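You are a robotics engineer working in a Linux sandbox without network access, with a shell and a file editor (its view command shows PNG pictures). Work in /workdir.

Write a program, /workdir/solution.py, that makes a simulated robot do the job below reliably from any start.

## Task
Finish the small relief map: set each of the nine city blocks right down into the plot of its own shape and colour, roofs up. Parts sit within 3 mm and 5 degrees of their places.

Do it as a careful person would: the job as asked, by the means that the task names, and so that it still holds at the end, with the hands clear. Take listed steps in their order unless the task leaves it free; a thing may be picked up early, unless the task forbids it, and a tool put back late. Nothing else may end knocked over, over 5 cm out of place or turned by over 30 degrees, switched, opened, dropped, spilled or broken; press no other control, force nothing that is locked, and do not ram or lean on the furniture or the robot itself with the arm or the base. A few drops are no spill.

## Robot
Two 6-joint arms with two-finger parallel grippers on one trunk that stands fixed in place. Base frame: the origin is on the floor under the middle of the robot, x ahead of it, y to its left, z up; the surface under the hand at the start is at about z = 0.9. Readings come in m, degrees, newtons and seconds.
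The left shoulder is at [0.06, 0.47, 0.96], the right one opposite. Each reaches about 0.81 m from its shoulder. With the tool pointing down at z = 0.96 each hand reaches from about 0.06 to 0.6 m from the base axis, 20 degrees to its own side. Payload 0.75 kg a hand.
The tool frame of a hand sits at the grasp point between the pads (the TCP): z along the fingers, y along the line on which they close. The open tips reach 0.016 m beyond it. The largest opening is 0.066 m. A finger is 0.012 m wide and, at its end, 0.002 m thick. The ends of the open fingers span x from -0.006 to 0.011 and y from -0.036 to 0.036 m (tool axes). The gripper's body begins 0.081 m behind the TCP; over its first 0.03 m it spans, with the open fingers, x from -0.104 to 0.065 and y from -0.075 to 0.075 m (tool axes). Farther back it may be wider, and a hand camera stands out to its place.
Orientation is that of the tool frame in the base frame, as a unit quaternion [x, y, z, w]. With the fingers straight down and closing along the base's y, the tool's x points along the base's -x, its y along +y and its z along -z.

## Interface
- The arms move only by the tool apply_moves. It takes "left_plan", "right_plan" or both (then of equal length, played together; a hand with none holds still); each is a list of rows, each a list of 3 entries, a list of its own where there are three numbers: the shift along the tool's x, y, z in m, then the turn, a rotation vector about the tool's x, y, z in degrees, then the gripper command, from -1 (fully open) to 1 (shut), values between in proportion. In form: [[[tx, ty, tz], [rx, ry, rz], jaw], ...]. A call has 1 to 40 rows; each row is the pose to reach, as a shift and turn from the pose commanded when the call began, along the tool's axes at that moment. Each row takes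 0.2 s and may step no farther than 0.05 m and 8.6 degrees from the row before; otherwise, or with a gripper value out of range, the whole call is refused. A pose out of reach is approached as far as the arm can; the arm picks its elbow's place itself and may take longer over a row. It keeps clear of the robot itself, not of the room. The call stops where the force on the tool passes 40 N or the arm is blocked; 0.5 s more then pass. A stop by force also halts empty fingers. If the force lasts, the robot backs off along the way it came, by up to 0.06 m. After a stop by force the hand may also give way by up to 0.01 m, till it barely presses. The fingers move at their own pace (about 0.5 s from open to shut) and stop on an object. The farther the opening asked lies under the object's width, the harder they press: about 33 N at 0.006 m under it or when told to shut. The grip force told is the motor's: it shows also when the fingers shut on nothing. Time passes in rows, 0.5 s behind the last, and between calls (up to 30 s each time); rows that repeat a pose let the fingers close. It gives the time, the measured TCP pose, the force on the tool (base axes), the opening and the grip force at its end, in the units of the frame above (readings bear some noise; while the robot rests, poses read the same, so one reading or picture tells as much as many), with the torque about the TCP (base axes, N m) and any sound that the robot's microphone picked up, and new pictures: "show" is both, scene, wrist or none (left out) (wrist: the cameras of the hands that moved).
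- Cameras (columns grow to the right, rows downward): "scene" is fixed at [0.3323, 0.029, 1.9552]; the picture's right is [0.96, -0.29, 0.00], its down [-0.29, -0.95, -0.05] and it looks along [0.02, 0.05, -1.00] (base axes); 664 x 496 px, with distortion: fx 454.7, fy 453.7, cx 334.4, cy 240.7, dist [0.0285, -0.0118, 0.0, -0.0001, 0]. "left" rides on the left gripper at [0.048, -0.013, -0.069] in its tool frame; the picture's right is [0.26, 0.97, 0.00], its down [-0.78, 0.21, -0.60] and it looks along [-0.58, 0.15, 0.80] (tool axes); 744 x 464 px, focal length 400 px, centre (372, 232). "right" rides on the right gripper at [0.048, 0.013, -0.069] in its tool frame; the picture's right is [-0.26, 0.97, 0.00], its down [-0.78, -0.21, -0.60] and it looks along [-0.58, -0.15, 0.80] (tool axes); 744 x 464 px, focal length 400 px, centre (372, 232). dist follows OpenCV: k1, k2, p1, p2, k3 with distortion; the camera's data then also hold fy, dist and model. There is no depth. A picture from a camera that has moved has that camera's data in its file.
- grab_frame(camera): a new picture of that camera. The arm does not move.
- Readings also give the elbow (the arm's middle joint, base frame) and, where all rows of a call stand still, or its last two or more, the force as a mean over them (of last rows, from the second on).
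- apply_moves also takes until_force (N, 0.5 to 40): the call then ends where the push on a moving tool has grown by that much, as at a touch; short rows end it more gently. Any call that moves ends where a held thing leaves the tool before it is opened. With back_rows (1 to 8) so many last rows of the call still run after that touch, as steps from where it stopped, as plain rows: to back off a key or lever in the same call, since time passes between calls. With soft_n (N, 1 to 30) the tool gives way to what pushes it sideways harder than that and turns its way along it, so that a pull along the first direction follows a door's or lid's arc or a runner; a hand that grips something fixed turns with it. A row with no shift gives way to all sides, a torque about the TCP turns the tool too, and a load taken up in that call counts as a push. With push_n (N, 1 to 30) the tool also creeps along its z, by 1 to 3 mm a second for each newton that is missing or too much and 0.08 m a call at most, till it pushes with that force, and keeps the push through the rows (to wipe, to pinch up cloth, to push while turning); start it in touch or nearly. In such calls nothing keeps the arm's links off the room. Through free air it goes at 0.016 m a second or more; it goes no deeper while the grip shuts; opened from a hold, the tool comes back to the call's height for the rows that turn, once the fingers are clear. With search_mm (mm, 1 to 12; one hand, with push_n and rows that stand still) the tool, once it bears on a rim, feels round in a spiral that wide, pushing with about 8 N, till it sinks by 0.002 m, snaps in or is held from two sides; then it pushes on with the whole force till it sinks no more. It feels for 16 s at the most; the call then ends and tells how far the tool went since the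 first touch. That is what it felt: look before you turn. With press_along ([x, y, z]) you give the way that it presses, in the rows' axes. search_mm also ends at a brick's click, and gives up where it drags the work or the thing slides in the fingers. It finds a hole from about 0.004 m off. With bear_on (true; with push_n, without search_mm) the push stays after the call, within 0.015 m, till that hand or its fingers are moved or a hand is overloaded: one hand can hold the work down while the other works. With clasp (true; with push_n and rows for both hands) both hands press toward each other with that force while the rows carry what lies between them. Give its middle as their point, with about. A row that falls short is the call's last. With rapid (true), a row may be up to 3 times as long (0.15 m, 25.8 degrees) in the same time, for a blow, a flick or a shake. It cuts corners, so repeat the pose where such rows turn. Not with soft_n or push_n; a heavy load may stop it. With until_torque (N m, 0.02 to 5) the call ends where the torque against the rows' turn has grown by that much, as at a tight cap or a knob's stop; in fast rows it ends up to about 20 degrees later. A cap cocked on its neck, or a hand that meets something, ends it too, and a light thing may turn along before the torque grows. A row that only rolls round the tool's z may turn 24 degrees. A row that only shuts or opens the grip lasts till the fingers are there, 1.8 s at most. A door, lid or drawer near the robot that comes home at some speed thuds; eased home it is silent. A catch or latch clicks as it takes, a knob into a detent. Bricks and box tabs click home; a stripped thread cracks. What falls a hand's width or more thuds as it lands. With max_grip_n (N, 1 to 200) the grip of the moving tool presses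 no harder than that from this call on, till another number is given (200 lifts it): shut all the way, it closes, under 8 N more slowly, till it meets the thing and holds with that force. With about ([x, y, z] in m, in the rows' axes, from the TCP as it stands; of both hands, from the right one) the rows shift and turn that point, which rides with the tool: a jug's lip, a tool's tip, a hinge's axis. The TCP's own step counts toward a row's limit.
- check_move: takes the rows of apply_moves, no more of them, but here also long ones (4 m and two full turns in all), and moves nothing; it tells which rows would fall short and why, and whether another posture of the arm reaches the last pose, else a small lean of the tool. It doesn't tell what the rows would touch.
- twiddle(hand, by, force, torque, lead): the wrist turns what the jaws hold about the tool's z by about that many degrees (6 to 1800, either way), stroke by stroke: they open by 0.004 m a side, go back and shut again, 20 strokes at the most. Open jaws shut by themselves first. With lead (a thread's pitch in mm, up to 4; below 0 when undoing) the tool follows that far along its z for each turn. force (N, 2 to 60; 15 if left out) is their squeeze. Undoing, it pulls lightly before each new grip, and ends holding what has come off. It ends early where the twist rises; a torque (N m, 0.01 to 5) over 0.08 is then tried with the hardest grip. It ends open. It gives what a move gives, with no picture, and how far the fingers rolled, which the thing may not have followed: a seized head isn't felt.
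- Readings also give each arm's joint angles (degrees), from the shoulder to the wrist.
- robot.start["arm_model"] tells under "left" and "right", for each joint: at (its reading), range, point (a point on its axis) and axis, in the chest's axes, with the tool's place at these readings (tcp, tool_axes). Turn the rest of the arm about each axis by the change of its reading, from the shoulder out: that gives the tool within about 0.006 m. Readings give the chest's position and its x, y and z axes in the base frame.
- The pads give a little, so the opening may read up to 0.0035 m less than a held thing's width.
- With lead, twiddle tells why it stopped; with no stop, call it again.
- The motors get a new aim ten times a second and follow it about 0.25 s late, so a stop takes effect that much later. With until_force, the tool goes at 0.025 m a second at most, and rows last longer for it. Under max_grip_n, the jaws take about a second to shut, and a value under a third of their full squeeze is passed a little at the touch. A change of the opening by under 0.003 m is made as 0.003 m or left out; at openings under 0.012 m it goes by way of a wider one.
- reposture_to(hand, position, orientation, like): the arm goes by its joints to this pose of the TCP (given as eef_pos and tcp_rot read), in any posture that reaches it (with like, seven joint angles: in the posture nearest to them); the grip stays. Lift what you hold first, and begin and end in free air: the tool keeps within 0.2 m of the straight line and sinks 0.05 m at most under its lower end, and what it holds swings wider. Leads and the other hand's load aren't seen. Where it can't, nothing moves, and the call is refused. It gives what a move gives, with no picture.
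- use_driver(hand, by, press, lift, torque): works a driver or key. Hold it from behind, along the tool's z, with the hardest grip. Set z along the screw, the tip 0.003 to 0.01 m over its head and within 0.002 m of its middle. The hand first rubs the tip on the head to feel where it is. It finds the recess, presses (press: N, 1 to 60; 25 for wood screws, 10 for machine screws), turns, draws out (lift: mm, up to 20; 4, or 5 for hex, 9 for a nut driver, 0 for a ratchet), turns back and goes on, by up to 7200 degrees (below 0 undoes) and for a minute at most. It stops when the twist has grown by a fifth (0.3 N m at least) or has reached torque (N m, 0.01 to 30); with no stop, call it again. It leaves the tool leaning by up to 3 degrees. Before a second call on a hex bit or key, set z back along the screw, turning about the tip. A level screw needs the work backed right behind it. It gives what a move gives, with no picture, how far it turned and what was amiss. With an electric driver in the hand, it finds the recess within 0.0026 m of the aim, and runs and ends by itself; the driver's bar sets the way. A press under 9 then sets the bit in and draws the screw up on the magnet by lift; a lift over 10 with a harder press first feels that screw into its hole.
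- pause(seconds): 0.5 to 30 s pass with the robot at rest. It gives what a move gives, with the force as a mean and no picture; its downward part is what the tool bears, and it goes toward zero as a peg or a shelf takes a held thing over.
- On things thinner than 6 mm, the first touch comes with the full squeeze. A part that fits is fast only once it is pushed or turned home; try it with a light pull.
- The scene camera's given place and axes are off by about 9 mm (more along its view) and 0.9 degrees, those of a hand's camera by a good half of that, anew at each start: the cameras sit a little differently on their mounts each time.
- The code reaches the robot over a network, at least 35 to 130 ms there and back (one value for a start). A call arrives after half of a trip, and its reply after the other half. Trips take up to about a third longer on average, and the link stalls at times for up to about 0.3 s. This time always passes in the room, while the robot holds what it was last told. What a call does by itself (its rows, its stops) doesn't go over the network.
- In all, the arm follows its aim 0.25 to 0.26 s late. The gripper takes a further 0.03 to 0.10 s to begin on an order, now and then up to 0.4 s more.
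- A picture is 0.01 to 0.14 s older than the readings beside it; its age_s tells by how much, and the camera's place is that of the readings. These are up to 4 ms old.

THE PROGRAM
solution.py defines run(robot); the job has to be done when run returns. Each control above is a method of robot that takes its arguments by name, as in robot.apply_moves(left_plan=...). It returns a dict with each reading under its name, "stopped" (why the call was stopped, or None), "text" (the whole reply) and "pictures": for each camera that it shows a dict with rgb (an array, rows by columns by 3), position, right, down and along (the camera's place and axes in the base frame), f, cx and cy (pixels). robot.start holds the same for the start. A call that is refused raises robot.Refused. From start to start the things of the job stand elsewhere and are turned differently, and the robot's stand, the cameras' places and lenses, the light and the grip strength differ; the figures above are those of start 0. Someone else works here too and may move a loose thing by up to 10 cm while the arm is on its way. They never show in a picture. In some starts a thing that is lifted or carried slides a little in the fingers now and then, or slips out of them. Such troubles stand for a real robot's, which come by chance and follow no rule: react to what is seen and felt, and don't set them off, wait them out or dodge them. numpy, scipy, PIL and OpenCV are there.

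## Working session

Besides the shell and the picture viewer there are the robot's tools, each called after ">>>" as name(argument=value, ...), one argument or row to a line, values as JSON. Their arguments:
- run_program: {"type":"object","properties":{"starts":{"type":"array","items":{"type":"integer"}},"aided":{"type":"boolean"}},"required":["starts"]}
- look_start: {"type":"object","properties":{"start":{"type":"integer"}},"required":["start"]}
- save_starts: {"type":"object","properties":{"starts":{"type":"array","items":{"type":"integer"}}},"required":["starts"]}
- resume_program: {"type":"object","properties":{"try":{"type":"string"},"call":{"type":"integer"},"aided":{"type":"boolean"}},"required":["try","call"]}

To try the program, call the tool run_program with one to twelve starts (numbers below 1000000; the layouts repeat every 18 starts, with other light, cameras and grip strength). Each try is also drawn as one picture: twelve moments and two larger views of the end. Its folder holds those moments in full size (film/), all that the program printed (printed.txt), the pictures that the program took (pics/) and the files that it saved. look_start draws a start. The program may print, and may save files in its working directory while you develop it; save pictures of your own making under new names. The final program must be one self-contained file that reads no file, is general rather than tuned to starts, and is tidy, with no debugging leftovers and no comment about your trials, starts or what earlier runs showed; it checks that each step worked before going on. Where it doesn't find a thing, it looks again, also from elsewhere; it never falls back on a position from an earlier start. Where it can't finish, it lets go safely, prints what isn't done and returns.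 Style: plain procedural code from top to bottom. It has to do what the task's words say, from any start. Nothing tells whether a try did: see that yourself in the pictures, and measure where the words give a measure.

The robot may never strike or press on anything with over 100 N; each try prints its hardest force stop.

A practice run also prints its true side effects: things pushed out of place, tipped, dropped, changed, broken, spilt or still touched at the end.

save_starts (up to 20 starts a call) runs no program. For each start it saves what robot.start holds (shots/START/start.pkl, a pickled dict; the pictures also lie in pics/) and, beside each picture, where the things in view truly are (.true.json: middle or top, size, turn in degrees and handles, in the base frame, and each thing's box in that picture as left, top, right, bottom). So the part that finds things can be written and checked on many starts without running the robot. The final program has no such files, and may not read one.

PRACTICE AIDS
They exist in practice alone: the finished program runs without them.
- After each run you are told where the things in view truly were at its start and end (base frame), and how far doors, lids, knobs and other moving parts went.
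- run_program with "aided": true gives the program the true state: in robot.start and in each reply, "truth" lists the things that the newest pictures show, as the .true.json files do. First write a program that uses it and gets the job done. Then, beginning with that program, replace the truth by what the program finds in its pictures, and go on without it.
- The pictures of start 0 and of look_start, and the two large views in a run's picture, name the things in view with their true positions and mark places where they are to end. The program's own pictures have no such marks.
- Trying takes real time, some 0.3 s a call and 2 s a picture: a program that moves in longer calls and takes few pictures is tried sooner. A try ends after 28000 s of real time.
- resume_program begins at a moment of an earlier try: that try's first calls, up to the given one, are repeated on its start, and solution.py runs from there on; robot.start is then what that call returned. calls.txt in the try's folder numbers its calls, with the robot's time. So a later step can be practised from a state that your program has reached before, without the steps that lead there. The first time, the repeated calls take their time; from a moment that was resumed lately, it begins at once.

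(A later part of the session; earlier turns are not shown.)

```bash
cd /workdir && cat src/d_plan.py src/e_calib.py
```

```text
# ---------------------------------------------------------------- planning
# 'world' holds the board's pose, the poses of the loose blocks, those of the
# seated ones about the board, and maps of the table.

def box_points(xs, ys, zs):
    return np.array([[x, y, z] for x in xs for y in ys for z in zs]) / 1000


HAND_POINTS = np.concatenate([
    box_points((-104, -80, -55), (-23, 0, 23), (-90, -135)), box_points((-32, 0, 32), (-76, -40, 0, 40, 76), (-78, -115)),
    box_points((35, 65), (-28, 0, 28), (-58, -95)), box_points((-20, 20), (-55, -30, 30, 55), (-40,)),
    box_points((-40, 40), (-40, 40), (-160, -210))])
TILTS = (20, 10, 0, -10, -20, -28, -35, -40)
CRUISE = TABLE + 0.085
GRIP_DEPTH = 0.009
# A block goes in corner first, with the two corners next to that one so much higher.
RISE = 0.0055
MAP_CELL = 0.004
MAP_POINTS = plane_grid(150, 210, MAP_CELL, TABLE) + [0.45, 0, 0]


def pointing(place, yaw, tilt):
    """A tool pose with the fingers down; a negative tilt makes the camera look more steeply."""
    return frame(place=place) @ turn('z', yaw) @ turn('y', 180 - tilt)


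def pinches_of(block):
    """(wedge angle, offset, width, middle, yaw) of the places where the fingers can close on two opposite sides."""
    sides, pinches = block['solids'][0, :4], []
    for first in (0, 1):
        pair, others = sides[first::2], sides[1 - first::2]
        across, wedge = unit(pair[0, :2] - pair[1, :2]), math.degrees(math.acos(-pair[0, :2] @ pair[1, :2]))
        for offset in (0, -0.012, 0.012):
            start = offset * np.array([-across[1], across[0]])
            ends = start + np.outer((pair[:, 3] - pair[:, :2] @ start) / (pair[:, :2] @ across), across)
            width, margin = np.linalg.norm(ends[0] - ends[1]), (others[:, 3] - ends @ others[:, :2].T).min()
            if wedge < 38 and width < OPEN - 0.008 and margin > 0.005:
                pinches.append((wedge, abs(offset), width, ends.mean(0), math.degrees(math.atan2(-across[0], across[1]))))
    return sorted(pinches, key=lambda pinch: pinch[0] + 1000 * pinch[1])


def grasps_of(block):
    """Tool poses in the block's frame. The rough ones only serve to fetch a block from an awkward place."""
    grasps = []
    for rank, (wedge, offset, width, middle, yaw) in enumerate(pinches_of(block)):
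        for flip, tilt, roll in itertools.product((0, 180), TILTS, (0, -12, 12, -20, 20)):
            rough = bool(rank or roll)
            if (rough and tilt not in (10, -10, -28, -40)) or (roll and offset):
                continue
            height = block['top'] - GRIP_DEPTH + 0.004 * abs(math.sin(math.radians(tilt))) + 0.0001 * abs(roll)
            pose = pointing([*middle, height], yaw + flip, tilt) @ turn('x', roll) @ shift(*-FINGERTIP)
            cost = ((tilt + 8) / 25) ** 2 + rough * (3 + (roll / 10) ** 2 + (wedge / 18) ** 2)
            grasps.append(dict(number=len(grasps), pose=pose, width=width + 0.0003 * abs(roll), rough=rough, cost=cost))
    return grasps


def turning_grasps_of(block):
    """Tool poses all round a block that has fallen over: on two of its sides, or on its roofs and its underside."""
    sides, thickness, grasps = block['solids'][0, :4], block['edges'][..., 2].max() - 0.001, []
    pinches = [pinch for pinch in pinches_of(block) if not pinch[1]]
    for flip, angle in itertools.product((0, 180), range(0, 360, 10)):
        depth = 1 / (sides[:, :3] @ turn('z', angle)[:3, 0] / sides[:, 3]).max()
        flat = turn('z', angle) @ shift(max(depth - 0.016, 0), 0, thickness / 2) @ turn('y', -90) @ turn('z', 90 + flip)
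        for pose, width, wedge in [(flat, thickness, 0)] + [(pointing([*middle, block['top'] / 2], yaw + flip, angle), width, wedge)
                                                           for wedge, _, width, middle, yaw in pinches]:
            grasps.append(dict(number=-1 - len(grasps), pose=pose @ shift(*-FINGERTIP), width=width, cost=(wedge / 18) ** 2))
    return grasps


GRASPS = [grasps_of(block) for block in BLOCKS]
TURNING_GRASPS = [turning_grasps_of(block) for block in BLOCKS]


def map_cells(points):
    cells = ((points[:, :2] - MAP_POINTS[0, 0, :2]) / MAP_CELL).round().astype(np.int32)
    return np.clip(cells, 0, np.array(MAP_POINTS.shape[1::-1]) - 1)


def disc(radius):
    return cv2.getStructuringElement(cv2.MORPH_ELLIPSE, (2 * radius + 1, 2 * radius + 1))


def things(world, but=None):
    """(model, pose) of the board and of every block whose place is known."""
    poses = {**world['loose'], **{index: world['board'] @ pose for index, pose in world['seated'].items()}}
    return [(BOARD, world['board'])] + [(BLOCKS[index], pose) for index, pose in poses.items() if index != but]


def solids_of(world, but=None):
    return np.concatenate([NOTHING] + [moved(pose, model['solids']) for model, pose in things(world, but)[1:]])


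def map_known(world, but=None):
    """Heights of the board and the blocks."""
    heights = np.zeros(MAP_POINTS.shape[:2], np.float32)
    for model, pose in things(world, but):
        corners = apply(pose, model['edges'][:, 0])
        patch = cv2.fillConvexPoly(np.zeros_like(heights), cv2.convexHull(map_cells(corners)), corners[:, 2].max() - TABLE)
        heights = np.maximum(heights, patch)
    world['known'] = cv2.dilate(heights, disc(1))


def map_clutter(world, view):
    """From the scene picture: where the table is bare, and how high other things on it may reach."""
    image, to_camera = view['image'], inverse(view['pose'])
    around = np.concatenate([np.linspace(*side, 30) for side in ring(inset(BOARD['quad'], -0.03), 0)])
    hue = np.r_[np.median(hue_of(sample(image, project(view, apply(to_camera @ world['board'], around)))), 0), 0.15]
    like_table = likeness(image, hue)
    table = cv2.morphologyEx(np.uint8(like_table > 0), cv2.MORPH_OPEN, disc(4))
    top = cv2.fillConvexPoly(np.zeros_like(table), cv2.convexHull(cv2.findNonZero(table)), 1)
    logs = np.log(image + 20)
    sharp = np.hypot(cv2.Sobel(logs, cv2.CV_32F, 1, 0), cv2.Sobel(logs, cv2.CV_32F, 0, 1)).max(2) > 0.32
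    paper = (likeness(image, HUES['grey']) > -0.5) & (image.min(2) > np.median(image[table > 0].max(1)))
    ours = np.zeros_like(table)
    for model, pose in things(world):
        cv2.fillConvexPoly(ours, cv2.convexHull(np.int32(project(view, apply(to_camera @ pose, model['edges'][:, 0])))), 1)
    ours = cv2.dilate(ours, disc(9))
    busy = np.uint8(sharp | ~((like_table > -0.9) | paper)) & cv2.erode(top, disc(3)) & (1 - ours)
    _, labels, stats, _ = cv2.connectedComponentsWithStats(busy)
    busy &= stats[labels, cv2.CC_STAT_AREA] > 80
    solid = cv2.morphologyEx(cv2.morphologyEx(busy, cv2.MORPH_CLOSE, disc(14)), cv2.MORPH_OPEN, disc(6))
    standing, heights = 1, np.zeros(MAP_POINTS.shape[:2], np.float32)
    for z in np.arange(0.02, 0.2, 0.02):
        standing &= sample(solid, project(view, apply(to_camera, MAP_POINTS + [0, 0, z])))
        heights += 0.022 * standing
    world['clutter'] = cv2.dilate(heights, disc(4))
    pixels = project(view, apply(to_camera, MAP_POINTS))
    world['bare'] = sample(top & (1 - (solid | busy)) & (ours | ~paper), pixels) & in_picture(view, pixels)


def strain(rig, hand, pose):
    """How near the arm is to its limits in this pose; infinite beyond them."""
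    q = joints(hand, pose) - rig[hand]['offsets']
    room = np.minimum(q - JOINT_LOW, JOINT_HIGH - q)
    if room.min() < 0:
        return math.inf
    return float((2 * np.maximum(1 - room / [12, 12, 40, 40, 16, 12], 0) ** 2 + 8 * np.maximum(1 - room / 4, 0) ** 2).sum())


def hindrance(world, pose):
    """Infinite where the hand's body meets the table, the board or a block; high where it may meet something else."""
    points = apply(pose, HAND_POINTS)
    column, row = map_cells(points).T
    heights = points[:, 2] - TABLE
    if (heights < world['known'][row, column] + 0.008).any():
        return math.inf
    return 1.5 * float((heights < world['clutter'][row, column]).sum())


def above(pose):
    """Where the hand waits before and after working at this pose."""
    return raised(pose, 0.028) @ shift(0, 0, -0.03)


def work_cost(rig, world, hand, pose):
    cost = max(strain(rig, hand, pose), strain(rig, hand, raised(pose, 0.02)))
    return cost + hindrance(world, pose) if cost < math.inf else cost


def finger_points(pose, opening):
    half = 500 * min(opening, OPEN)
    outline = [box_points((-2 - rise / 3, 3.5, 9 + rise / 5), np.outer((-1, 1), (half, half + 2 + rise * 0.43)).flat, (15.4 - rise,))
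               for rise in (0, 8, 16)]
    return apply(pose, np.concatenate(outline))


def off_table(pose, width):
    """Whether the hand stays off the table when its fingers stand round something this wide."""
    return apply(pose, HAND_POINTS)[:, 2].min() > TABLE + 0.008 and finger_points(pose, width + 0.012)[:, 2].min() > TABLE + 0.0005


def finger_room(world, index, pose, width):
    """How much wider than the block the fingers may be at this pose without meeting the board or another block."""
    solids = np.concatenate([solids_of(world, index), moved(world['board'], BOARD['solids'])])
    return next((extra for extra in (0.016, 0.012, 0.008, 0.005) if not inside(solids, finger_points(pose, width + extra), extra / 10)), 0)


def standpoints(rig, world, hand, point, distance):
    """Tool poses from which the camera sees the point between the fingers, the best first."""
    sight = apply(rig[hand]['mount'], np.array([0, -0.15 * distance, distance]))
    poses = [((tilt + 35) / 40, pointing(point, yaw, tilt) @ shift(*-sight))
             for yaw in range(0, 360, 20) for tilt in (10, -5, -20, -35)]
    costs = [(cost + strain(rig, hand, pose) + hindrance(world, pose), pose) for cost, pose in poses]
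    return ranked(costs)


def swing(rig, hand, start, goal):
    """Poses from start to goal with the joints turning evenly, but never sagging on the way."""
    q0, q1 = joints(hand, start), joints(hand, goal)
    parts = np.linspace(0, 1, 2 + int(np.abs(q1 - q0).max() / 4.5))[1:]
    poses = [forward(hand, q0 + (q1 - q0) * part) for part in parts]
    return [raised(pose, max(start[2, 3] + (goal[2, 3] - start[2, 3]) * part - pose[2, 3], 0)) for part, pose in zip(parts, poses)]


def route(rig, world, hand, start, goal, level):
    """Poses from start to goal, within reach and clear of things; if level, a held block does not lean on the way."""
    spin, best = spin_between(hand, start, goal), (math.inf, None)
    middle = (start[:3, 3] + goal[:3, 3]) / 2
    ways = [(0.0, [(goal, spin)])]
    for radius in (0.43, 0.36, 0.5):
        for rise in (0.0, 0.06, 0.14):
            via = np.r_[SHOULDERS[hand][:2] + radius * unit(middle[:2] - SHOULDERS[hand][:2]), middle[2] + rise]
            before, after = frame(start[:3, :3], via), frame(goal[:3, :3], via)
            ways.append((1 + 20 * rise, [(frame((turn('z', spin / 2) @ start)[:3, :3], via), spin / 2), (goal, spin / 2)]))
            ways.append((1.5 + 20 * rise, [(before, 0), (after, spin), (goal, 0)]))
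    for cost, legs in sorted(ways, key=first_of):
        if cost > best[0]:
            break
        path = [start]
        for pose, part in legs:
            path += line(path[-1], pose, part) if level else swing(rig, hand, path[-1], pose)
        q = np.array([joints(hand, pose) - rig[hand]['offsets'] for pose in path])
        cost += 20 * max(np.maximum(JOINT_LOW - q, q - JOINT_HIGH).max() + 1, 0) + max(np.abs(np.diff(q, axis=0)).max() - 20, 0)
        cost += max(min(hindrance(world, pose), 40) for pose in path[1:])
        best = min(best, (cost, path[1:]), key=first_of)
    return best[1]


def travel(rig, world, hand, goal, level=False, height=CRUISE):
    """Up to the height, across, and down to the goal. Later moves count from where the arm has come to rest."""
    for _ in range(2):
        start = aim_of(rig, hand)
        first, last = (raised(pose, max(height - pose[2, 3], 0)) for pose in (start, goal))
        arrived = play(rig, hand, line(start, first) + route(rig, world, hand, first, last, level) + line(last, goal) + [goal])
        rig[hand]['aim'] = joints(hand, read_pose(rig, hand))
        if arrived or rig['reply']['stopped']:
            break


def park(rig, world, hand):
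    rest = pointing([0.2, 1.06 * SHOULDERS[hand][1], 1.15], 0, 0)
    if np.linalg.norm((tool_pose(rig, hand) - rest)[:3, 3]) > 0.04:
        travel(rig, world, hand, rest)


def tilted(block, corner, gap, height, part=1.0):
    """A block's pose about its seat, leaning toward a corner that is this high and this far from both its walls."""
    quad = block['quad']
    tip, axis = quad[corner], unit(quad[(corner + 1) % 4] - quad[corner - 1])
    angle = part * math.asin(RISE / abs(np.linalg.det([axis, tip - quad[corner - 1]])))
    return shift(*inset(quad, gap)[corner], height) @ twist(np.r_[0, 0, 0, angle * axis, 0]) @ shift(*-tip, 0)


def dip_cost(rig, world, hand, index, grip, corner):
    """Of leading a block into its plot by this corner, with the tool at 'grip' in the block's frame."""
    block = BLOCKS[index]
    return work_cost(rig, world, hand, world['board'] @ block['seat'] @ tilted(block, corner, 0.001, 0) @ grip)


def ranked(entries):
    return sorted([entry for entry in entries if entry[0] < math.inf], key=first_of)


def picks_of(rig, world, index, grasps):
    """(cost, hand, grasp) of the ways to take the block from where it lies, the cheapest first."""
    picks = []
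    for hand, grasp in itertools.product(HANDS, grasps):
        pose = world['loose'][index] @ grasp['pose']
        cost = grasp['cost'] + work_cost(rig, world, hand, pose) + 2 * world['failed'].count(('pick', index, hand, grasp['number']))
        if cost < math.inf and off_table(pose, grasp['width']):
            room = finger_room(world, index, pose, grasp['width'])
            picks.append((cost + 100 * (0.016 - room) + 12 * (room == 0), hand, grasp))
    return ranked(picks)


def places_of(rig, world, index):
    """(cost, hand, grasp) of the ways to set the block in with a choice of two corners, the cheapest first."""
    places = []
    for hand, grasp in itertools.product(HANDS, [grasp for grasp in GRASPS[index] if not grasp['rough']]):
        cost = 2 * work_cost(rig, world, hand, world['board'] @ BLOCKS[index]['seat'] @ grasp['pose'])
        dips = sorted(dip_cost(rig, world, hand, index, grasp['pose'], corner) for corner in range(4))
        places.append((cost + dips[0] + min(dips[1], 8) + 3 * world['failed'].count(('place', index, hand, grasp['number'])), hand, grasp))
    return ranked(places)


def free_spots(world, index, hands, margin):
    """Places on the bare table with room for the block, those that suit these hands first."""
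    free = cv2.distanceTransform(np.uint8(world['bare'] & (world['known'] == 0)), cv2.DIST_L2, 5) * MAP_CELL
    room = free[::4, ::4] - np.linalg.norm(BLOCKS[index]['quad'], axis=1).max()
    spots, room = MAP_POINTS[::4, ::4, :2][room > 0.008], room[room > 0.008]
    reach = np.max([np.abs(np.linalg.norm(spots - SHOULDERS[hand][:2], axis=1) - 0.43) for hand in hands], 0)
    way = np.linalg.norm(spots - world['board'][:2, 3], axis=1)
    return spots[np.argsort(reach + 0.2 * way + 3 * np.maximum(margin - room, 0))]


def best_stop(rig, world, index, picks, places):
    """(cost, pick, pose) of the best place on the table to put the block down and take it anew for its plot."""
    best = (math.inf, None, None)
    for hands in sorted({(pick[1], place[1]) for pick in picks for place in places}):
        first, second = ([entry for entry in entries if entry[1] == hand][:16] for entries, hand in zip((picks, places), hands))
        if first[0][0] + second[0][0] > best[0]:
            continue
        for (x, y), yaw in itertools.product(free_spots(world, index, hands, 0.02)[:12], range(0, 360, 15)):
            pose = lying(x, y, yaw)
            ahead = min(cost + grasp['cost'] + work_cost(rig, world, hand, pose @ grasp['pose']) for cost, hand, grasp in second)
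            for pick in [pick for pick in first if ahead + pick[0] < best[0]]:
                cost = ahead + pick[0] + work_cost(rig, world, pick[1], pose @ pick[2]['pose'])
                best = min(best, (cost, pick, pose), key=first_of)
    return best


def best_turn(rig, world, index, picks):
    """(cost, pick, pose) of the best way to let a fallen block go with its roofs turned up as far as the hand can lean."""
    ways, best = [], (math.inf, None, None)
    for pick, tilt, roll in itertools.product(picks, range(-60, 61, 10), range(-45, 46, 15)):
        pose = frame((pointing((0, 0, 0), 0, tilt) @ turn('x', roll) @ inverse(pick[2]['pose']))[:3, :3])
        pose = raised(pose, TABLE - apply(pose, BLOCKS[index]['edges'][:, 0])[:, 2].min())
        ways.append((pick[0] + 15 * (1 - pose[2, 2]) + 60 * (pose[2, 3] - TABLE) + math.hypot(tilt, roll) / 60, pick, pose))
    spots = {hand: free_spots(world, index, [hand], 0.05)[:6] for hand in HANDS}
    for cost, pick, pose in ranked(ways):
        if cost < best[0] and off_table(pose @ pick[2]['pose'], pick[2]['width']):
            for (x, y), yaw in itertools.product(spots[pick[1]], range(0, 360, 20)):
                placed = shift(x, y, 0) @ turn('z', yaw) @ pose
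                best = min(best, (cost + work_cost(rig, world, pick[1], placed @ pick[2]['pose']), pick, placed), key=first_of)
    return best


def lies_over(world, index, outline):
    """Whether a loose block reaches over this part of the board."""
    space = moved(world['board'], prism(outline, FLOOR, 0.2)[None])
    return inside(space, apply(world['loose'][index], np.r_[BLOCKS[index]['edges'][:, 0], BLOCKS[index]['patch']]))


def plan_block(rig, world, index):
    """(cost, hand, grasp, whether that grasp goes straight to the plot) for the next carry of a block."""
    map_known(world, but=index)
    picks = picks_of(rig, world, index, GRASPS[index]) if lean(world['loose'][index]) < 50 else []
    places, delay = places_of(rig, world, index), 4 + 3 * world['stops'].count(index)
    covered = any(lies_over(world, other, inset(corners_of(PLOTS[index][2]), -0.006)) for other in world['loose'] if other != index)
    plans = [(cost + more, hand, grasp, True) for cost, hand, grasp in picks for more, other, same in places
             if other == hand and same is grasp and not covered]
    best, stop = min(plans, key=first_of, default=(math.inf, None, None, False)), (math.inf, None, None)
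    if not picks:
        stop = best_turn(rig, world, index, picks_of(rig, world, index, TURNING_GRASPS[index]))
    elif places and best[0] > delay + picks[0][0] + places[0][0]:
        stop = best_stop(rig, world, index, picks, places)
    return (stop[0] + delay, *stop[1][1:], False) if stop[0] + delay < best[0] else best


# ---------------------------------------------------------------- calibration

def fit_fingers(view, mount, width):
    """The camera's true place on the hand, from the outline of the fingers."""
    model, view = finger_model(width), dict(view, pose=mount, fingers=NOTHING)
    moves = np.array([shift(*way) for way in np.mgrid[-18:19:1.5, -18:19:1.5, -24:25:3].reshape(3, -1).T / 1000])
    pose, support = fit(view, model, scan(view, model, np.eye(4), moves, 4)[0], doubt(5, 0.3))
    return inverse(pose) @ mount, support


def about_tips(angles):
    return shift(*FINGERTIP) @ twist(np.r_[0, 0, 0, np.radians(angles)]) @ shift(*-FINGERTIP)


def solve_offsets(sightings, board):
    """From (hand, joints read, board seen from the tool): for each arm six joint offsets and three
    angles of its camera; the board's pose; and the worst miss that remains, in standard deviations."""
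    def place(x):
        return board @ shift(*x[18:21] / 1000) @ turn('z', x[21])

    def misses(x):
        out = [x / ([2.5] * 6 + [0.5] * 3 + [2.5] * 6 + [0.5] * 3 + [15, 15, 1.5, 1])]
        for hand, q, seen in sightings:
            own = x[9 * HANDS.index(hand):][:9]
            found = forward(hand, q + own[:6]) @ about_tips(own[6:]) @ seen
            out.append(untwist(inverse(place(x)) @ found) / np.repeat([0.0008, 0.004], 3))
        return np.concatenate(out)

    x = np.zeros(22)
    for _ in range(4):
        miss = misses(x)
        jacobian = np.array([(misses(x + 0.001 * step) - miss) / 0.001 for step in np.eye(22)]).T
        x -= np.linalg.lstsq(jacobian, miss, rcond=None)[0]
    return dict(zip(HANDS, (x[:9], x[9:18]))), place(x), np.abs(misses(x)[22:]).max()


def calibrate(rig, world):
    """Each hand looks at the board from several sides. Returns whether the views agree."""
    sightings = []
    for hand in HANDS:
        arm, used, mounts, seen = rig[hand], [], [], []
        middle = world['board'][:3, 3] + 0.04 * unit(SHOULDERS[hand] - world['board'][:3, 3])
        for distance in (0.3, 0.2, 0.26, 0.2, 0.24):
            def merit(entry):
                q = joints(hand, entry[1])
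                return entry[0] - min([np.linalg.norm((q - other) * [1, 1, 1, 1, 1, 0.5]) for other in used], default=0) / 20
            choices = standpoints(rig, world, hand, middle, distance)
            if not choices:
                continue
            pose = min(choices, key=merit)[1]
            used.append(joints(hand, pose))
            travel(rig, world, hand, pose)
            view = look(rig, hand)
            mounts.append(fit_fingers(view, arm['mount'], gap_of(rig, hand)))
            hits = [hit for z in np.arange(-0.032, 0.033, 0.008)
                    for hit in search(view, BOARD, raised(world['board'], z), 0.08, range(-12, 13, 2), 0.002, 2)]
            starts = [pose for _, pose in sorted(hits, key=first_of, reverse=True)[:8]]
            board, support = best_fit(view, BOARD, starts, doubt(20, 6), NOTHING, 0.88, 0.01)
            note('    view %.2f fingers %.2f' % (support, mounts[-1][1]), dd(world['board'], board))
            if support > 0.75:
                seen.append((joints(hand, read_pose(rig, hand)), inverse(view['pose']) @ board))
        park(rig, world, hand)
        mount, support = max(mounts, key=lambda entry: entry[1], default=(None, 0))
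        if support < 0.6 or len(seen) < 2:
            return False
        arm['mount'] = mount
        sightings += [(hand, q, mount @ board) for q, board in seen]
    found, board, worst = solve_offsets(sightings, world['board'])
    note('calibration', found, worst, len(sightings))
    if worst > 5:
        return False
    for hand in HANDS:
        rig[hand].update(offsets=found[hand][:6], mount=about_tips(found[hand][6:]) @ rig[hand]['mount'])
    world['board'] = board
    return True
```

```bash
cd /workdir && cat src/f_see.py src/g_work.py
```

```text
# ---------------------------------------------------------------- finding things

SURE = 0.74
NUDGES = np.array([shift(*way) for way in np.mgrid[-8:9:2, -8:9:2, -8:9:2].reshape(3, -1).T / 1000])
PIVOTS = np.array([about_tips([0, pitch, 0]) for pitch in (-7, -3.5, 3.5, 7)])
SLIDES = np.array([shift(x, 0, z) @ about_tips([0, pitch, 0]) for x in np.arange(-0.02, 0.021, 0.002)
                   for z in np.arange(-0.01, 0.011, 0.002) for pitch in range(-24, 25, 4)])
SWIVELS = np.array([shift(x, y, z) @ about_tips([roll, 0, yaw]) for x in (-0.004, 0, 0.004) for y in (-0.004, -0.002, 0, 0.002, 0.004)
                    for z in (-0.004, 0, 0.004) for roll in range(-20, 21, 5) for yaw in range(-18, 19, 3)])


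def best_fit(view, model, starts, prior, others, good=0.9, slack=0.003):
    """Fit from each start in turn, till one is good."""
    best = (None, -1.0)
    for start in starts:
        best = max(best, fit(view, model, start, prior, slack, others), key=lambda entry: entry[1])
        if best[1] > good:
            break
    return best


def see_held(view, world, index, tool, held):
    """The pose of the block in the fingers, even if it has slid, or None."""
    block, streets = BLOCKS[index], moved(world['board'], BOARD['solids'], -0.0007)
    pose, support = fit(view, block, tool @ held, doubt(3, 5), others=streets)
    for moves, enough in ((PIVOTS, 0.9), (SLIDES, 0.84), (SWIVELS, 0.78), (SLIDES, 0.72)):
        if support < enough:
            starts = scan(view, block, pose, tool @ moves @ inverse(tool), 5)[:6]
            found = best_fit(view, block, starts, doubt(3, 5), streets, 0.88)
            pose, support = found if found[1] > support + 0.02 else (pose, support)
    note('    held %.2f' % support, dd(tool @ held, pose))
    return pose if support > 0.62 else None


def board_starts(view, world, pose, span, yaws, cell):
    """Where the board may be, by its streets and by the blocks in it."""
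    models = [BOARD] + [board_model(world['seated'])] * bool(world['seated'])
    return [start for hits in zip(*[search(view, model, pose, span, yaws, cell, 3) for model in models]) for _, start in hits]


def see_board(view, world, others=NOTHING):
    """The board as this picture shows it, or None. The world keeps it lying flat."""
    others = np.concatenate([others] + [moved(pose, BLOCKS[index]['solids']) for index, pose in world['loose'].items()])
    for span, yaws, cell in ((0.02, np.arange(-6, 6.1, 1.0), 0.0015), (0.13, range(-44, 45, 2), 0.002)):
        starts = [world['board']] + board_starts(view, world, world['board'], span, yaws, cell)
        board, support = best_fit(view, board_model(world['seated']), starts, doubt([4, 4, 0.8], [0.3, 0.3, 2]), others, 0.96)
        note('    board %.2f' % support, dd(world['board'], board))
        if support > 0.55:
            world['board'] = shift(*board[:2, 3], world['board'][2, 3]) @ turn('z', heading(board))
            return board
    return None


def covers(world, index):
    """The solids that may hide a part of this block."""
    return np.concatenate([solids_of(world, index), moved(world['board'], BOARD['solids'], -0.001)])


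def see_block(view, world, index, pose, span=0.012):
    """The pose of a block that lies about there, or None."""
    block, flat = BLOCKS[index], lean(pose) < 3 and pose[2, 3] < TABLE + 0.005
    if lean(pose) < 40:
        starts = [start for _, start in search(view, block, pose, span, range(-15, 16, 3), 0.001, 2)]
    else:
        starts = list(scan(view, block, pose, NUDGES, 5)[:6])
    found, support = best_fit(view, block, starts + [pose], doubt([3, 3, 2], [1, 1, 4]) if flat else doubt(4, 5), covers(world, index))
    note('    block %d %.2f' % (index, support), dd(pose, found))
    return found if support > SURE else None


def underside(seat, index, pose):
    """The corners of a block's underside about its seat."""
    return apply(inverse(seat) @ pose, ring(BLOCKS[index]['quad'], 0)[:, 0])


def forget(world, index):
    world['seated'].pop(index, None)
    world['loose'].pop(index, None)
    world['guessed'].discard(index)


def book(world, board, index, pose):
    """Enter a block as set or as loose; guesses that had another block there are dropped."""
    forget(world, index)
    for other, guess in list(world['loose'].items()):
        if np.linalg.norm((guess - pose)[:3, 3] * [1, 1, 2]) < 0.026:
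            forget(world, other)
    corners = underside(board @ BLOCKS[index]['seat'], index, pose)
    if np.abs(corners[:, :2] - BLOCKS[index]['quad']).max() < 0.003 and corners[:, 2].max() < 0.0033:
        world['seated'][index] = BLOCKS[index]['seat'] @ shift(*np.clip((corners[:, :2] - BLOCKS[index]['quad']).mean(0), -PLAY, PLAY), 0)
    else:
        world['loose'][index] = pose


def missing(world):
    return [index for index in range(len(BLOCKS)) if index not in world['seated'] and index not in world['loose']]


def scene_view(rig, world):
    """A scene picture with both hands out of the way, and the board's place in it, or None."""
    for hand in HANDS:
        park(rig, world, hand)
    view = make_view(rig['robot'].grab_frame(camera='scene')['pictures']['scene'])
    view['pose'] = world['scene_error'] @ view['pose']
    starts = board_starts(view, world, lying(0.48, 0, 0), (0.3, 0.5), range(0, 360, 3), 0.003)
    board, support = best_fit(view, board_model(world['seated']), starts, doubt([5, 5, 3], [0.3, 0.3, 3]), NOTHING, 0.75, 0.005)
    note('scene board %.2f' % support, dd(world['board'], board))
    return view, lying(*board[:2, 3], heading(board)) if support > 0.6 else None


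def scene_guesses(view, world, index):
    """(score, pose) of the places in the scene picture that look like this block and are not taken by another."""
    block, guesses = BLOCKS[index], []
    taken = [pose[:2, 3] for model, pose in things(world, index)[1:]]
    for _, pose in search(view, block, lying(0.5, 0, 0), (0.3, 0.62), range(0, 360, 8), 0.003, 10):
        if all(np.linalg.norm(pose[:2, 3] - place) > 0.025 for place in taken):
            score, pose = search(view, block, pose, 0.008, range(-8, 9, 4), 0.002)[0]
            pose, support = fit(view, block, pose, doubt([3, 3, 1], [0.3, 0.3, 5]))
            on_board = (np.abs((inverse(world['board']) @ pose)[:2, 3]) < BOARD['quad'][2]).all()
            guesses.append((score + 0.5 * support - 0.35 * on_board, lying(*pose[:2, 3], heading(pose))))
    return sorted(guesses, key=first_of, reverse=True)


def survey(world, view):
    """Give each missing block the place in the scene picture that suits it best; one that got lost is sought nearby first."""
    guesses = []
    for index in missing(world):
        searched = [place for owner, place in world['empty'] if owner == index]
        for score, pose in scene_guesses(view, world, index):
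            ways = [np.linalg.norm(pose[:2, 3] - place) for place in searched]
            if score > 0.6 and min(ways, default=1) > 0.04:
                guesses.append((score - 2 * sum(ways[:1]), index, pose))
    for score, index, pose in sorted(guesses, key=first_of, reverse=True):
        if index in missing(world) and all(np.linalg.norm((pose - other)[:2, 3]) > 0.025 for other in world['loose'].values()):
            world['loose'][index] = pose
            world['guessed'].add(index)
            note('  scene block %d %.2f' % (index, score), pose[:2, 3], heading(pose))


def possible(world, index, pose):
    """Whether a block can lie like this without being sunk in the table, the board or a block that is set."""
    block, solids = BLOCKS[index], [BASE] + [moved(seat, BLOCKS[other]['solids']) for other, seat in world['seated'].items()]
    sunk = inside(moved(world['board'], np.concatenate(solids)), apply(pose, block['patch'] * [1, 1, 0.5]))
    return not sunk and apply(pose, block['edges'][:, 0])[:, 2].min() > TABLE - 0.006


def hunt(view, world, index, point, heights):
    """The pose of a block anywhere about the point, flat or leaning, or None."""
    block, others = BLOCKS[index], covers(world, index)
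    hits = [hit for z in heights for hit in search(view, block, shift(*point[:2], TABLE + z), 0.11, range(0, 360, 6), 0.002, 2)]
    starts = [pose for score, pose in sorted(hits, key=first_of, reverse=True)[:6] if score > 0.35 and possible(world, index, pose)]
    pose, support = best_fit(view, block, starts, doubt(5, 6), others, 0.88, 0.004)
    for start in starts[:3] if len(heights) > 1 and support < 0.88 else []:
        leaning = [start @ turn('z', yaw) @ turn('x', angle) @ turn('z', -yaw) for angle in (12, 24) for yaw in range(0, 360, 45)]
        pose, support = max((pose, support), best_fit(view, block, leaning, doubt(8, 10), others, 0.88, 0.006), key=lambda entry: entry[1])
    note('    hunt %d %.2f' % (index, support), None if pose is None else (pose[:3, 3].round(3), round(lean(pose))))
    return pose if support > SURE + 0.04 and possible(world, index, pose) else None


def hunt_fallen(views, world, index, point):
    """The pose of a block that has fallen over about the point, if two pictures agree on it, or None."""
    block, others, best = BLOCKS[index], covers(world, index), (0, None)
    tiles = [shift(point[0] + x, point[1] + y, TABLE + z) for x in (-0.07, 0, 0.07) for y in (-0.07, 0, 0.07) for z in (0, 0.016)]
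    for view, second in (views, views[::-1]):
        hits = [(score, pose @ model['rest']) for model in fallen_models(block) for tile in tiles
                for score, pose in search(view, model, tile, 0.038, range(0, 360, 8), 0.002, 2)]
        for _, start in sorted([hit for hit in hits if possible(world, index, hit[1])], key=first_of, reverse=True)[:60]:
            pose, support = fit(view, block, start, doubt(8, 10), 0.005, others)
            if support > 0.55:
                pose, again = fit(second, block, pose, doubt(5, 5), 0.006, others)
                pose, support = fit(view, block, pose, doubt(2, 3), 0.003, others)
                best = max(best, ((support + again) / 2 * possible(world, index, pose), pose), key=first_of)
    note('    fallen %d %.2f' % (index, best[0]), None if best[1] is None else (best[1][:3, 3].round(3), round(lean(best[1]))))
    return best[1] if best[0] > SURE + 0.04 else None


def look_at(rig, world, point, turn_number=0):
    """A picture of the place by the hand that gets there best; later turns look from other sides. None if no hand can."""
    map_known(world)
    choices = sorted([(cost, hand, pose) for hand in HANDS for cost, pose in standpoints(rig, world, hand, point, 0.21)], key=first_of)
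    choices = [choice for choice in choices if choice[0] < 6]
    if not choices:
        return None
    _, hand, pose = choices[5 * turn_number % len(choices)]
    park(rig, world, HANDS[1 - HANDS.index(hand)])
    rig[hand]['opening'] = OPEN
    travel(rig, world, hand, pose)
    return look(rig, hand)


def look_for(rig, world, index, point):
    """Look for a block about the point, and note the other loose blocks in sight. Returns whether it was found."""
    forget(world, index)
    views = []
    for turn_number in range(3):
        view = look_at(rig, world, np.r_[point[:2], TABLE + 0.02], turn_number)
        if view is None:
            break
        board = see_board(view, world) if np.linalg.norm(point[:2] - world['board'][:2, 3]) < 0.14 else None
        for other in [other for other in range(len(BLOCKS)) if other not in world['seated']]:
            pose = hunt(view, world, other, point, (0, 0.01, 0.019, 0.028, 0.037) if other == index else (0,))
            if pose is not None:
                book(world, world['board'] if board is None else board, other, pose)
        views.append(view)
        pose = hunt_fallen(views[-2:], world, index, point) if index in missing(world) and turn_number else None
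        if pose is not None:
            book(world, world['board'], index, pose)
        if index not in missing(world):
            return True
    world['empty'].append((index, point[:2]))
    return False


def check_board(rig, world):
    """Look at every block that was set. Returns whether all of them still sit in their plots."""
    unseen = set(world['seated'])
    for turn_number in range(4):
        seats = [(world['board'] @ BLOCKS[index]['seat'])[:3, 3] for index in unseen]
        view = look_at(rig, world, np.mean(seats, 0), turn_number) if unseen else None
        board = None if view is None else see_board(view, world)
        for index in [] if board is None else sorted(unseen):
            seat = board @ BLOCKS[index]['seat']
            if in_picture(view, project(view, apply(inverse(view['pose']) @ seat, BLOCKS[index]['patch']))).all():
                pose = see_block(view, world, index, seat, 0.005)
                if pose is not None:
                    book(world, board, index, pose)
                    unseen.remove(index)
    for index in unseen:
        look_for(rig, world, index, (world['board'] @ BLOCKS[index]['seat'])[:3, 3])
    return len(world['seated']) == len(BLOCKS)


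# ---------------------------------------------------------------- handling a block
# 'load' tells which block a hand holds, where it came from, its pose in the tool
# frame and, over the board, where its seat was last seen.

DEPTH = STREET - FLOOR


def holding(rig, load):
    return gap_of(rig, load['hand']) > 0.012


def load_pose(rig, load):
    return tool_pose(rig, load['hand']) @ load['held']


def bring(rig, load, pose, marks, across, upright, tries):
    """Creep till the marked corners of the held block are that near to where this pose has them."""
    corners = apply(load['held'], ring(BLOCKS[load['index']]['quad'], 0)[marks, 0])
    return settle(rig, load['hand'], pose @ inverse(load['held']), corners, across, upright, tries)


def watch(rig, world, load, with_board=True):
    """Look at the held block and at the board. Returns whether they were found."""
    hand, index = load['hand'], load['index']
    view, tool = look(rig, hand), tool_pose(rig, hand)
    pose = see_held(view, world, index, tool, load['held']) if holding(rig, load) else None
    if pose is None:
        return False
    load['held'] = inverse(tool) @ pose
    if with_board:
        board = see_board(view, world, moved(pose, BLOCKS[index]['solids']))
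        if board is None:
            return False
        load['seat'] = board @ BLOCKS[index]['seat']
        note('   rel', dd(load['seat'], pose), 'F', rig['reply'][hand + '_ft_force'])
    return True


def withdraw(rig, hand):
    start = tool_pose(rig, hand)
    go(rig, hand, [start @ shift(0, 0, -0.02), above(start)], 0.02)


def pick_up(rig, world, hand, index, grasp):
    """Take a block and lift it. Returns the load, or None with the world brought up to date."""
    park(rig, world, HANDS[1 - HANDS.index(hand)])
    rig[hand]['opening'], guess = OPEN, world['loose'][index]
    travel(rig, world, hand, above(guess @ grasp['pose']))
    pose = see_block(look(rig, hand), world, index, guess)
    note('   lead', dd(tool_pose(rig, hand), aim_of(rig, hand)))
    if pose is None:
        look_for(rig, world, index, guess[:3, 3])
        return None
    world['loose'][index], goal = pose, pose @ grasp['pose']
    if work_cost(rig, world, hand, goal) == math.inf:
        return None
    room = finger_room(world, index, goal, grasp['width'])
    rig[hand]['opening'] = min(grasp['width'] + max(room, 0.005), OPEN)
    near, tips = goal @ shift(0, 0, -0.026), FINGERTIP + [[0, -0.025, 0], [0, 0.025, 0]]
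    go(rig, hand, [near], 0.02)
    settle(rig, hand, near, tips, max(room / 6, 0.001), 0.004)
    nudge(rig, hand, [goal @ shift(0, 0, -0.002)], 0.01)
    settle(rig, hand, goal, tips, 0.0015, 0.0008, 8)
    note('   at grasp', dd(goal, tool_pose(rig, hand)), room)
    load = dict(hand=hand, index=index, origin=pose, held=inverse(tool_pose(rig, hand)) @ pose)
    if np.linalg.norm((goal - tool_pose(rig, hand))[:3, 3]) < 0.005:
        set_opening(rig, hand, 0)
        note('   width %.1f %.1f' % (1000 * gap_of(rig, hand), 1000 * grasp['width']))
        if abs(gap_of(rig, hand) - grasp['width']) < 0.01:
            forget(world, index)
            go(rig, hand, [raised(goal, 0.028), above(goal)], 0.015)
            return load
    set_opening(rig, hand, rig[hand]['opening'] or grasp['width'] + 0.008)
    withdraw(rig, hand)
    look_for(rig, world, index, pose[:3, 3])
    return None


def corner_cost(rig, world, load, corner):
    """Best is a pointed corner whose push neither turns the board nor takes it farther from where it stood."""
    block = BLOCKS[load['index']]
    quad, seat = block['quad'], world['board'] @ block['seat']
    sides = unit(quad[[corner - 1, (corner + 1) % 4]] - quad[corner])
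    push = -unit(sides.sum(0))
    lever = abs(np.linalg.det([push, quad[corner] + block['seat'][:2, 3]]))
    astray = (world['board'] - world['origin'])[:2, 3] @ seat[:2, :2] @ push
    return (math.degrees(math.acos(sides[0] @ sides[1])) / 18 + lever / 0.06 + astray / 0.02 + 1.5 * load['tried'].count(corner)
            + 2 * dip_cost(rig, world, load['hand'], load['index'], inverse(load['held']), corner))


def insert(rig, world, load, corner):
    """Dip a corner into the plot, slide it home, and let the rest down. Returns whether the block is within its walls."""
    hand, index = load['hand'], load['index']
    block, marks = BLOCKS[index], [corner, corner, corner - 1, (corner + 1) % 4]
    walls = block['solids'][0, [(corner - 1) % 4, corner]]

    def at(gap, height, part=1.0):
        return load['seat'] @ tilted(block, corner, gap, height, part)

    def corners():
        return underside(load['seat'], index, load_pose(rig, load))[marks]

    def gaps():
        return walls[:, 3] - walls[:, :3] @ corners()[0]

    go(rig, hand, [raised(at(0.0025, DEPTH), height) @ inverse(load['held']) for height in (0.022, 0.012)], 0.015)
    for _ in range(3):
        nudge(rig, hand, [at(0.0025, DEPTH + 0.006) @ inverse(load['held'])], 0.01)
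        bring(rig, load, at(0.0025, DEPTH + 0.003), marks, 0.0012, 0.002, 6)
        if not watch(rig, world, load):
            return False
        miss = corners() - underside(load['seat'], index, at(0.0025, DEPTH + 0.003))[marks]
        note('   above', miss[1:].ravel() * 1000)
        if np.abs(miss[:, :2]).max() < 0.003 and np.ptp(miss[:, 2]) < 0.002:
            break
        if np.ptp(miss[:, 2]) > 0.012:
            return False
    else:
        return False
    bring(rig, load, at(0.0025, DEPTH + 0.002), marks, 0.0012, 0.002, 4)
    bring(rig, load, at(0.0025, 0.0026), marks, 0.002, 0.001, 6)
    note('   dip', gaps() * 1000, corners()[1:, 2] * 1000)
    if corners()[0, 2] > DEPTH - 0.0015:
        return False
    for _ in range(3):
        bring(rig, load, at(-0.0008, 0.0016), marks, 0.0009, 0.0013, 5)
        if not watch(rig, world, load):
            return False
        note('   snug', gaps() * 1000, corners()[1:, 2] * 1000)
        if gaps().min() < -0.0015 or (corners()[0, 2] > DEPTH - 0.0007 and gaps().min() < -0.0006):
            return False
        if gaps().max() < 0.0003 and corners()[0, 2] < DEPTH - 0.001:
            break
    for _ in range(2):
        if corners()[:, 2].max() < DEPTH - 0.0012 and gaps().max() < 0.0009:
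            break
        bring(rig, load, at(-0.0007, 0.0002, 0.75), marks, 0.001, 0.0008, 4)
        if not watch(rig, world, load):
            return False
        note('   deep', gaps() * 1000, corners()[1:, 2] * 1000, 'yaw %.2f' % heading(inverse(load['seat']) @ load_pose(rig, load)))
    return corners()[0, 2] < DEPTH - 0.002 and np.abs(gaps()).max() < 0.0012


def set_into_plot(rig, world, load):
    """Carry the load to its plot and set it in. Returns whether it was let go there."""
    hand, index = load['hand'], load['index']
    load['tried'], first_hold = [], load['held']
    for _ in range(4):
        map_known(world, but=index)
        goal = world['board'] @ BLOCKS[index]['seat'] @ inverse(load['held'])
        if not holding(rig, load) or angle_between(first_hold, load['held']) > 22 or work_cost(rig, world, hand, goal) == math.inf:
            return False
        travel(rig, world, hand, above(goal), level=True)
        if not watch(rig, world, load):
            return False
        cost, corner = min((corner_cost(rig, world, load, corner), corner) for corner in range(4))
        note('  corner', corner, '%.1f' % cost)
        if cost == math.inf:
            return False
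        load['tried'].append(corner)
        if insert(rig, world, load, corner):
            set_opening(rig, hand, gap_of(rig, hand) + 0.006)
            withdraw(rig, hand)
            view = look(rig, hand)
            pose = see_block(view, world, index, load['seat'], 0.008)
            board = None if pose is None else see_board(view, world, moved(pose, BLOCKS[index]['solids']))
            if board is None:
                look_for(rig, world, index, load['seat'][:3, 3])
            else:
                note('   released', dd(board @ BLOCKS[index]['seat'], pose))
                book(world, board, index, pose)
            return True
        go(rig, hand, [raised(tool_pose(rig, hand), 0.025)], 0.015)
    return False


def put_down(rig, world, load, back):
    """Put the load down on the table: back at its origin, or where it can best be taken for its plot.
    Returns whether it was let go there."""
    hand, index, origin = load['hand'], load['index'], load['origin']
    for _ in range(3):
        map_known(world, but=index)
        grip, pose = inverse(load['held']), lying(*origin[:2, 3], heading(origin))
        picks = [(0, hand, dict(pose=grip, width=gap_of(rig, hand)))]
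        if not back or (origin - pose)[2, 3] > 0.004 or work_cost(rig, world, hand, pose @ grip) > 3:
            pose = best_stop(rig, world, index, picks, places_of(rig, world, index))[2]
        pose = best_turn(rig, world, index, picks)[2] if pose is None else pose
        pose = origin if pose is None else pose
        note('  put down', pose[:3, 3], heading(pose), round(lean(pose)))
        travel(rig, world, hand, above(pose @ grip), level=True, height=CRUISE + 0.035 * (lean(origin) > 20))
        watch(rig, world, load, with_board=False)
        if not holding(rig, load):
            return False
        if angle_between(inverse(grip), load['held']) > 6:
            continue
        go(rig, hand, [raised(pose, height) @ inverse(load['held']) for height in (0.028, 0.012)], 0.015)
        bring(rig, load, raised(pose, 0.0005), [0, 1, 2, 3], 0.004, 0.001, 5)
        note('   down', dd(pose, load_pose(rig, load)))
        if (load_pose(rig, load) - pose)[2, 3] < 0.006:
            break
        cv2.circle(world['bare'], map_cells(pose[None, :3, 3])[0].tolist(), 8, 0, -1)
        back = False
    world['loose'][index] = shift(*(load_pose(rig, load) - pose)[:2, 3], 0) @ pose
    set_opening(rig, hand, gap_of(rig, hand) + 0.012)
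    withdraw(rig, hand)
    if lean(pose) > 3:
        look_for(rig, world, index, pose[:3, 3])
    return True


def carry(rig, world, index, hand, grasp, to_plot):
    """One carry of a block, to its plot or to a stop on the way. Returns whether it went as planned."""
    load = pick_up(rig, world, hand, index, grasp)
    if load is None:
        world['failed'].append(('pick', index, hand, grasp['number']))
        return False
    seen = watch(rig, world, load, with_board=False)
    if seen and to_plot and set_into_plot(rig, world, load):
        return True
    if holding(rig, load) and to_plot:
        world['failed'].append(('place', index, hand, grasp['number']))
    if holding(rig, load) and put_down(rig, world, load, back=to_plot):
        world['stops'].append(index)
        return not to_plot
    note('  LOST', index, tool_pose(rig, hand)[:3, 3])
    look_for(rig, world, index, load_pose(rig, load)[:3, 3])
    return False


# ---------------------------------------------------------------- the job

def prepare(rig, world):
    """Find the board, calibrate the arms on it and tie the scene camera to them. Returns whether that worked."""
    for _ in range(3):
        view, board = scene_view(rig, world)
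        if board is None:
            continue
        world['board'] = board
        map_clutter(world, view)
        map_known(world)
        if calibrate(rig, world):
            world['origin'] = world['board']
            view, board = scene_view(rig, world)
            if board is not None and np.linalg.norm((board - world['board'])[:3, 3]) < 0.06:
                world['scene_error'] = world['board'] @ inverse(board)
                view['pose'] = world['scene_error'] @ view['pose']
                survey(world, view)
                map_clutter(world, view)
                return True
    return False


def resurvey(rig, world):
    view, board = scene_view(rig, world)
    if board is not None and np.linalg.norm((board - world['board'])[:3, 3]) > 0.012:
        world['board'] = board
    survey(world, view)
    map_clutter(world, view)


def set_blocks(rig, world):
    """Carry blocks till all are seen to sit in their plots or nothing more can be done.
    Those that lie loose on the board come first, then the easiest."""
    idle, smooth = 0, True
    for _ in range(60):
        if len(world['seated']) == len(BLOCKS) and check_board(rig, world):
            return
        if missing(world) or idle or not smooth:
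            resurvey(rig, world)
        plans = [(*plan_block(rig, world, index), index) for index in world['loose']]
        cost, hand, grasp, to_plot, index = min(plans, default=(math.inf,) * 5,
                                                key=lambda plan: plan[0] - 30 * lies_over(world, plan[4], BOARD['quad']))
        if index in world['guessed'] and cost > 10:
            look_for(rig, world, index, world['loose'][index][:3, 3])
        elif cost < math.inf:
            idle = 0
            note('=== block', index, hand, to_plot, '%.1f' % cost, grasp['pose'][2, :2], 'seated', sorted(world['seated']))
            map_known(world, but=index)
            smooth = carry(rig, world, index, hand, grasp, to_plot)
        elif idle < 3:
            idle += 1
            for index, pose in list(world['loose'].items()):
                look_for(rig, world, index, pose[:3, 3])
        else:
            return


def run(robot):
    rig = make_rig(robot)
    bare = np.zeros(MAP_POINTS.shape[:2], np.float32)
    world = dict(board=lying(0.48, 0, 0), scene_error=np.eye(4), loose={}, seated={}, known=bare, clutter=bare,
                 guessed=set(), failed=[], stops=[], empty=[])
    if prepare(rig, world):
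        set_blocks(rig, world)
    else:
        print('The board was not found.')
    for hand in HANDS:
        park(rig, world, hand)
    left = ['%s block %d' % (block['colour'], index + 1) for index, block in enumerate(BLOCKS) if index not in world['seated']]
    print('Not set: %s.' % ', '.join(left) if left else 'All nine blocks sit in their plots.')
```

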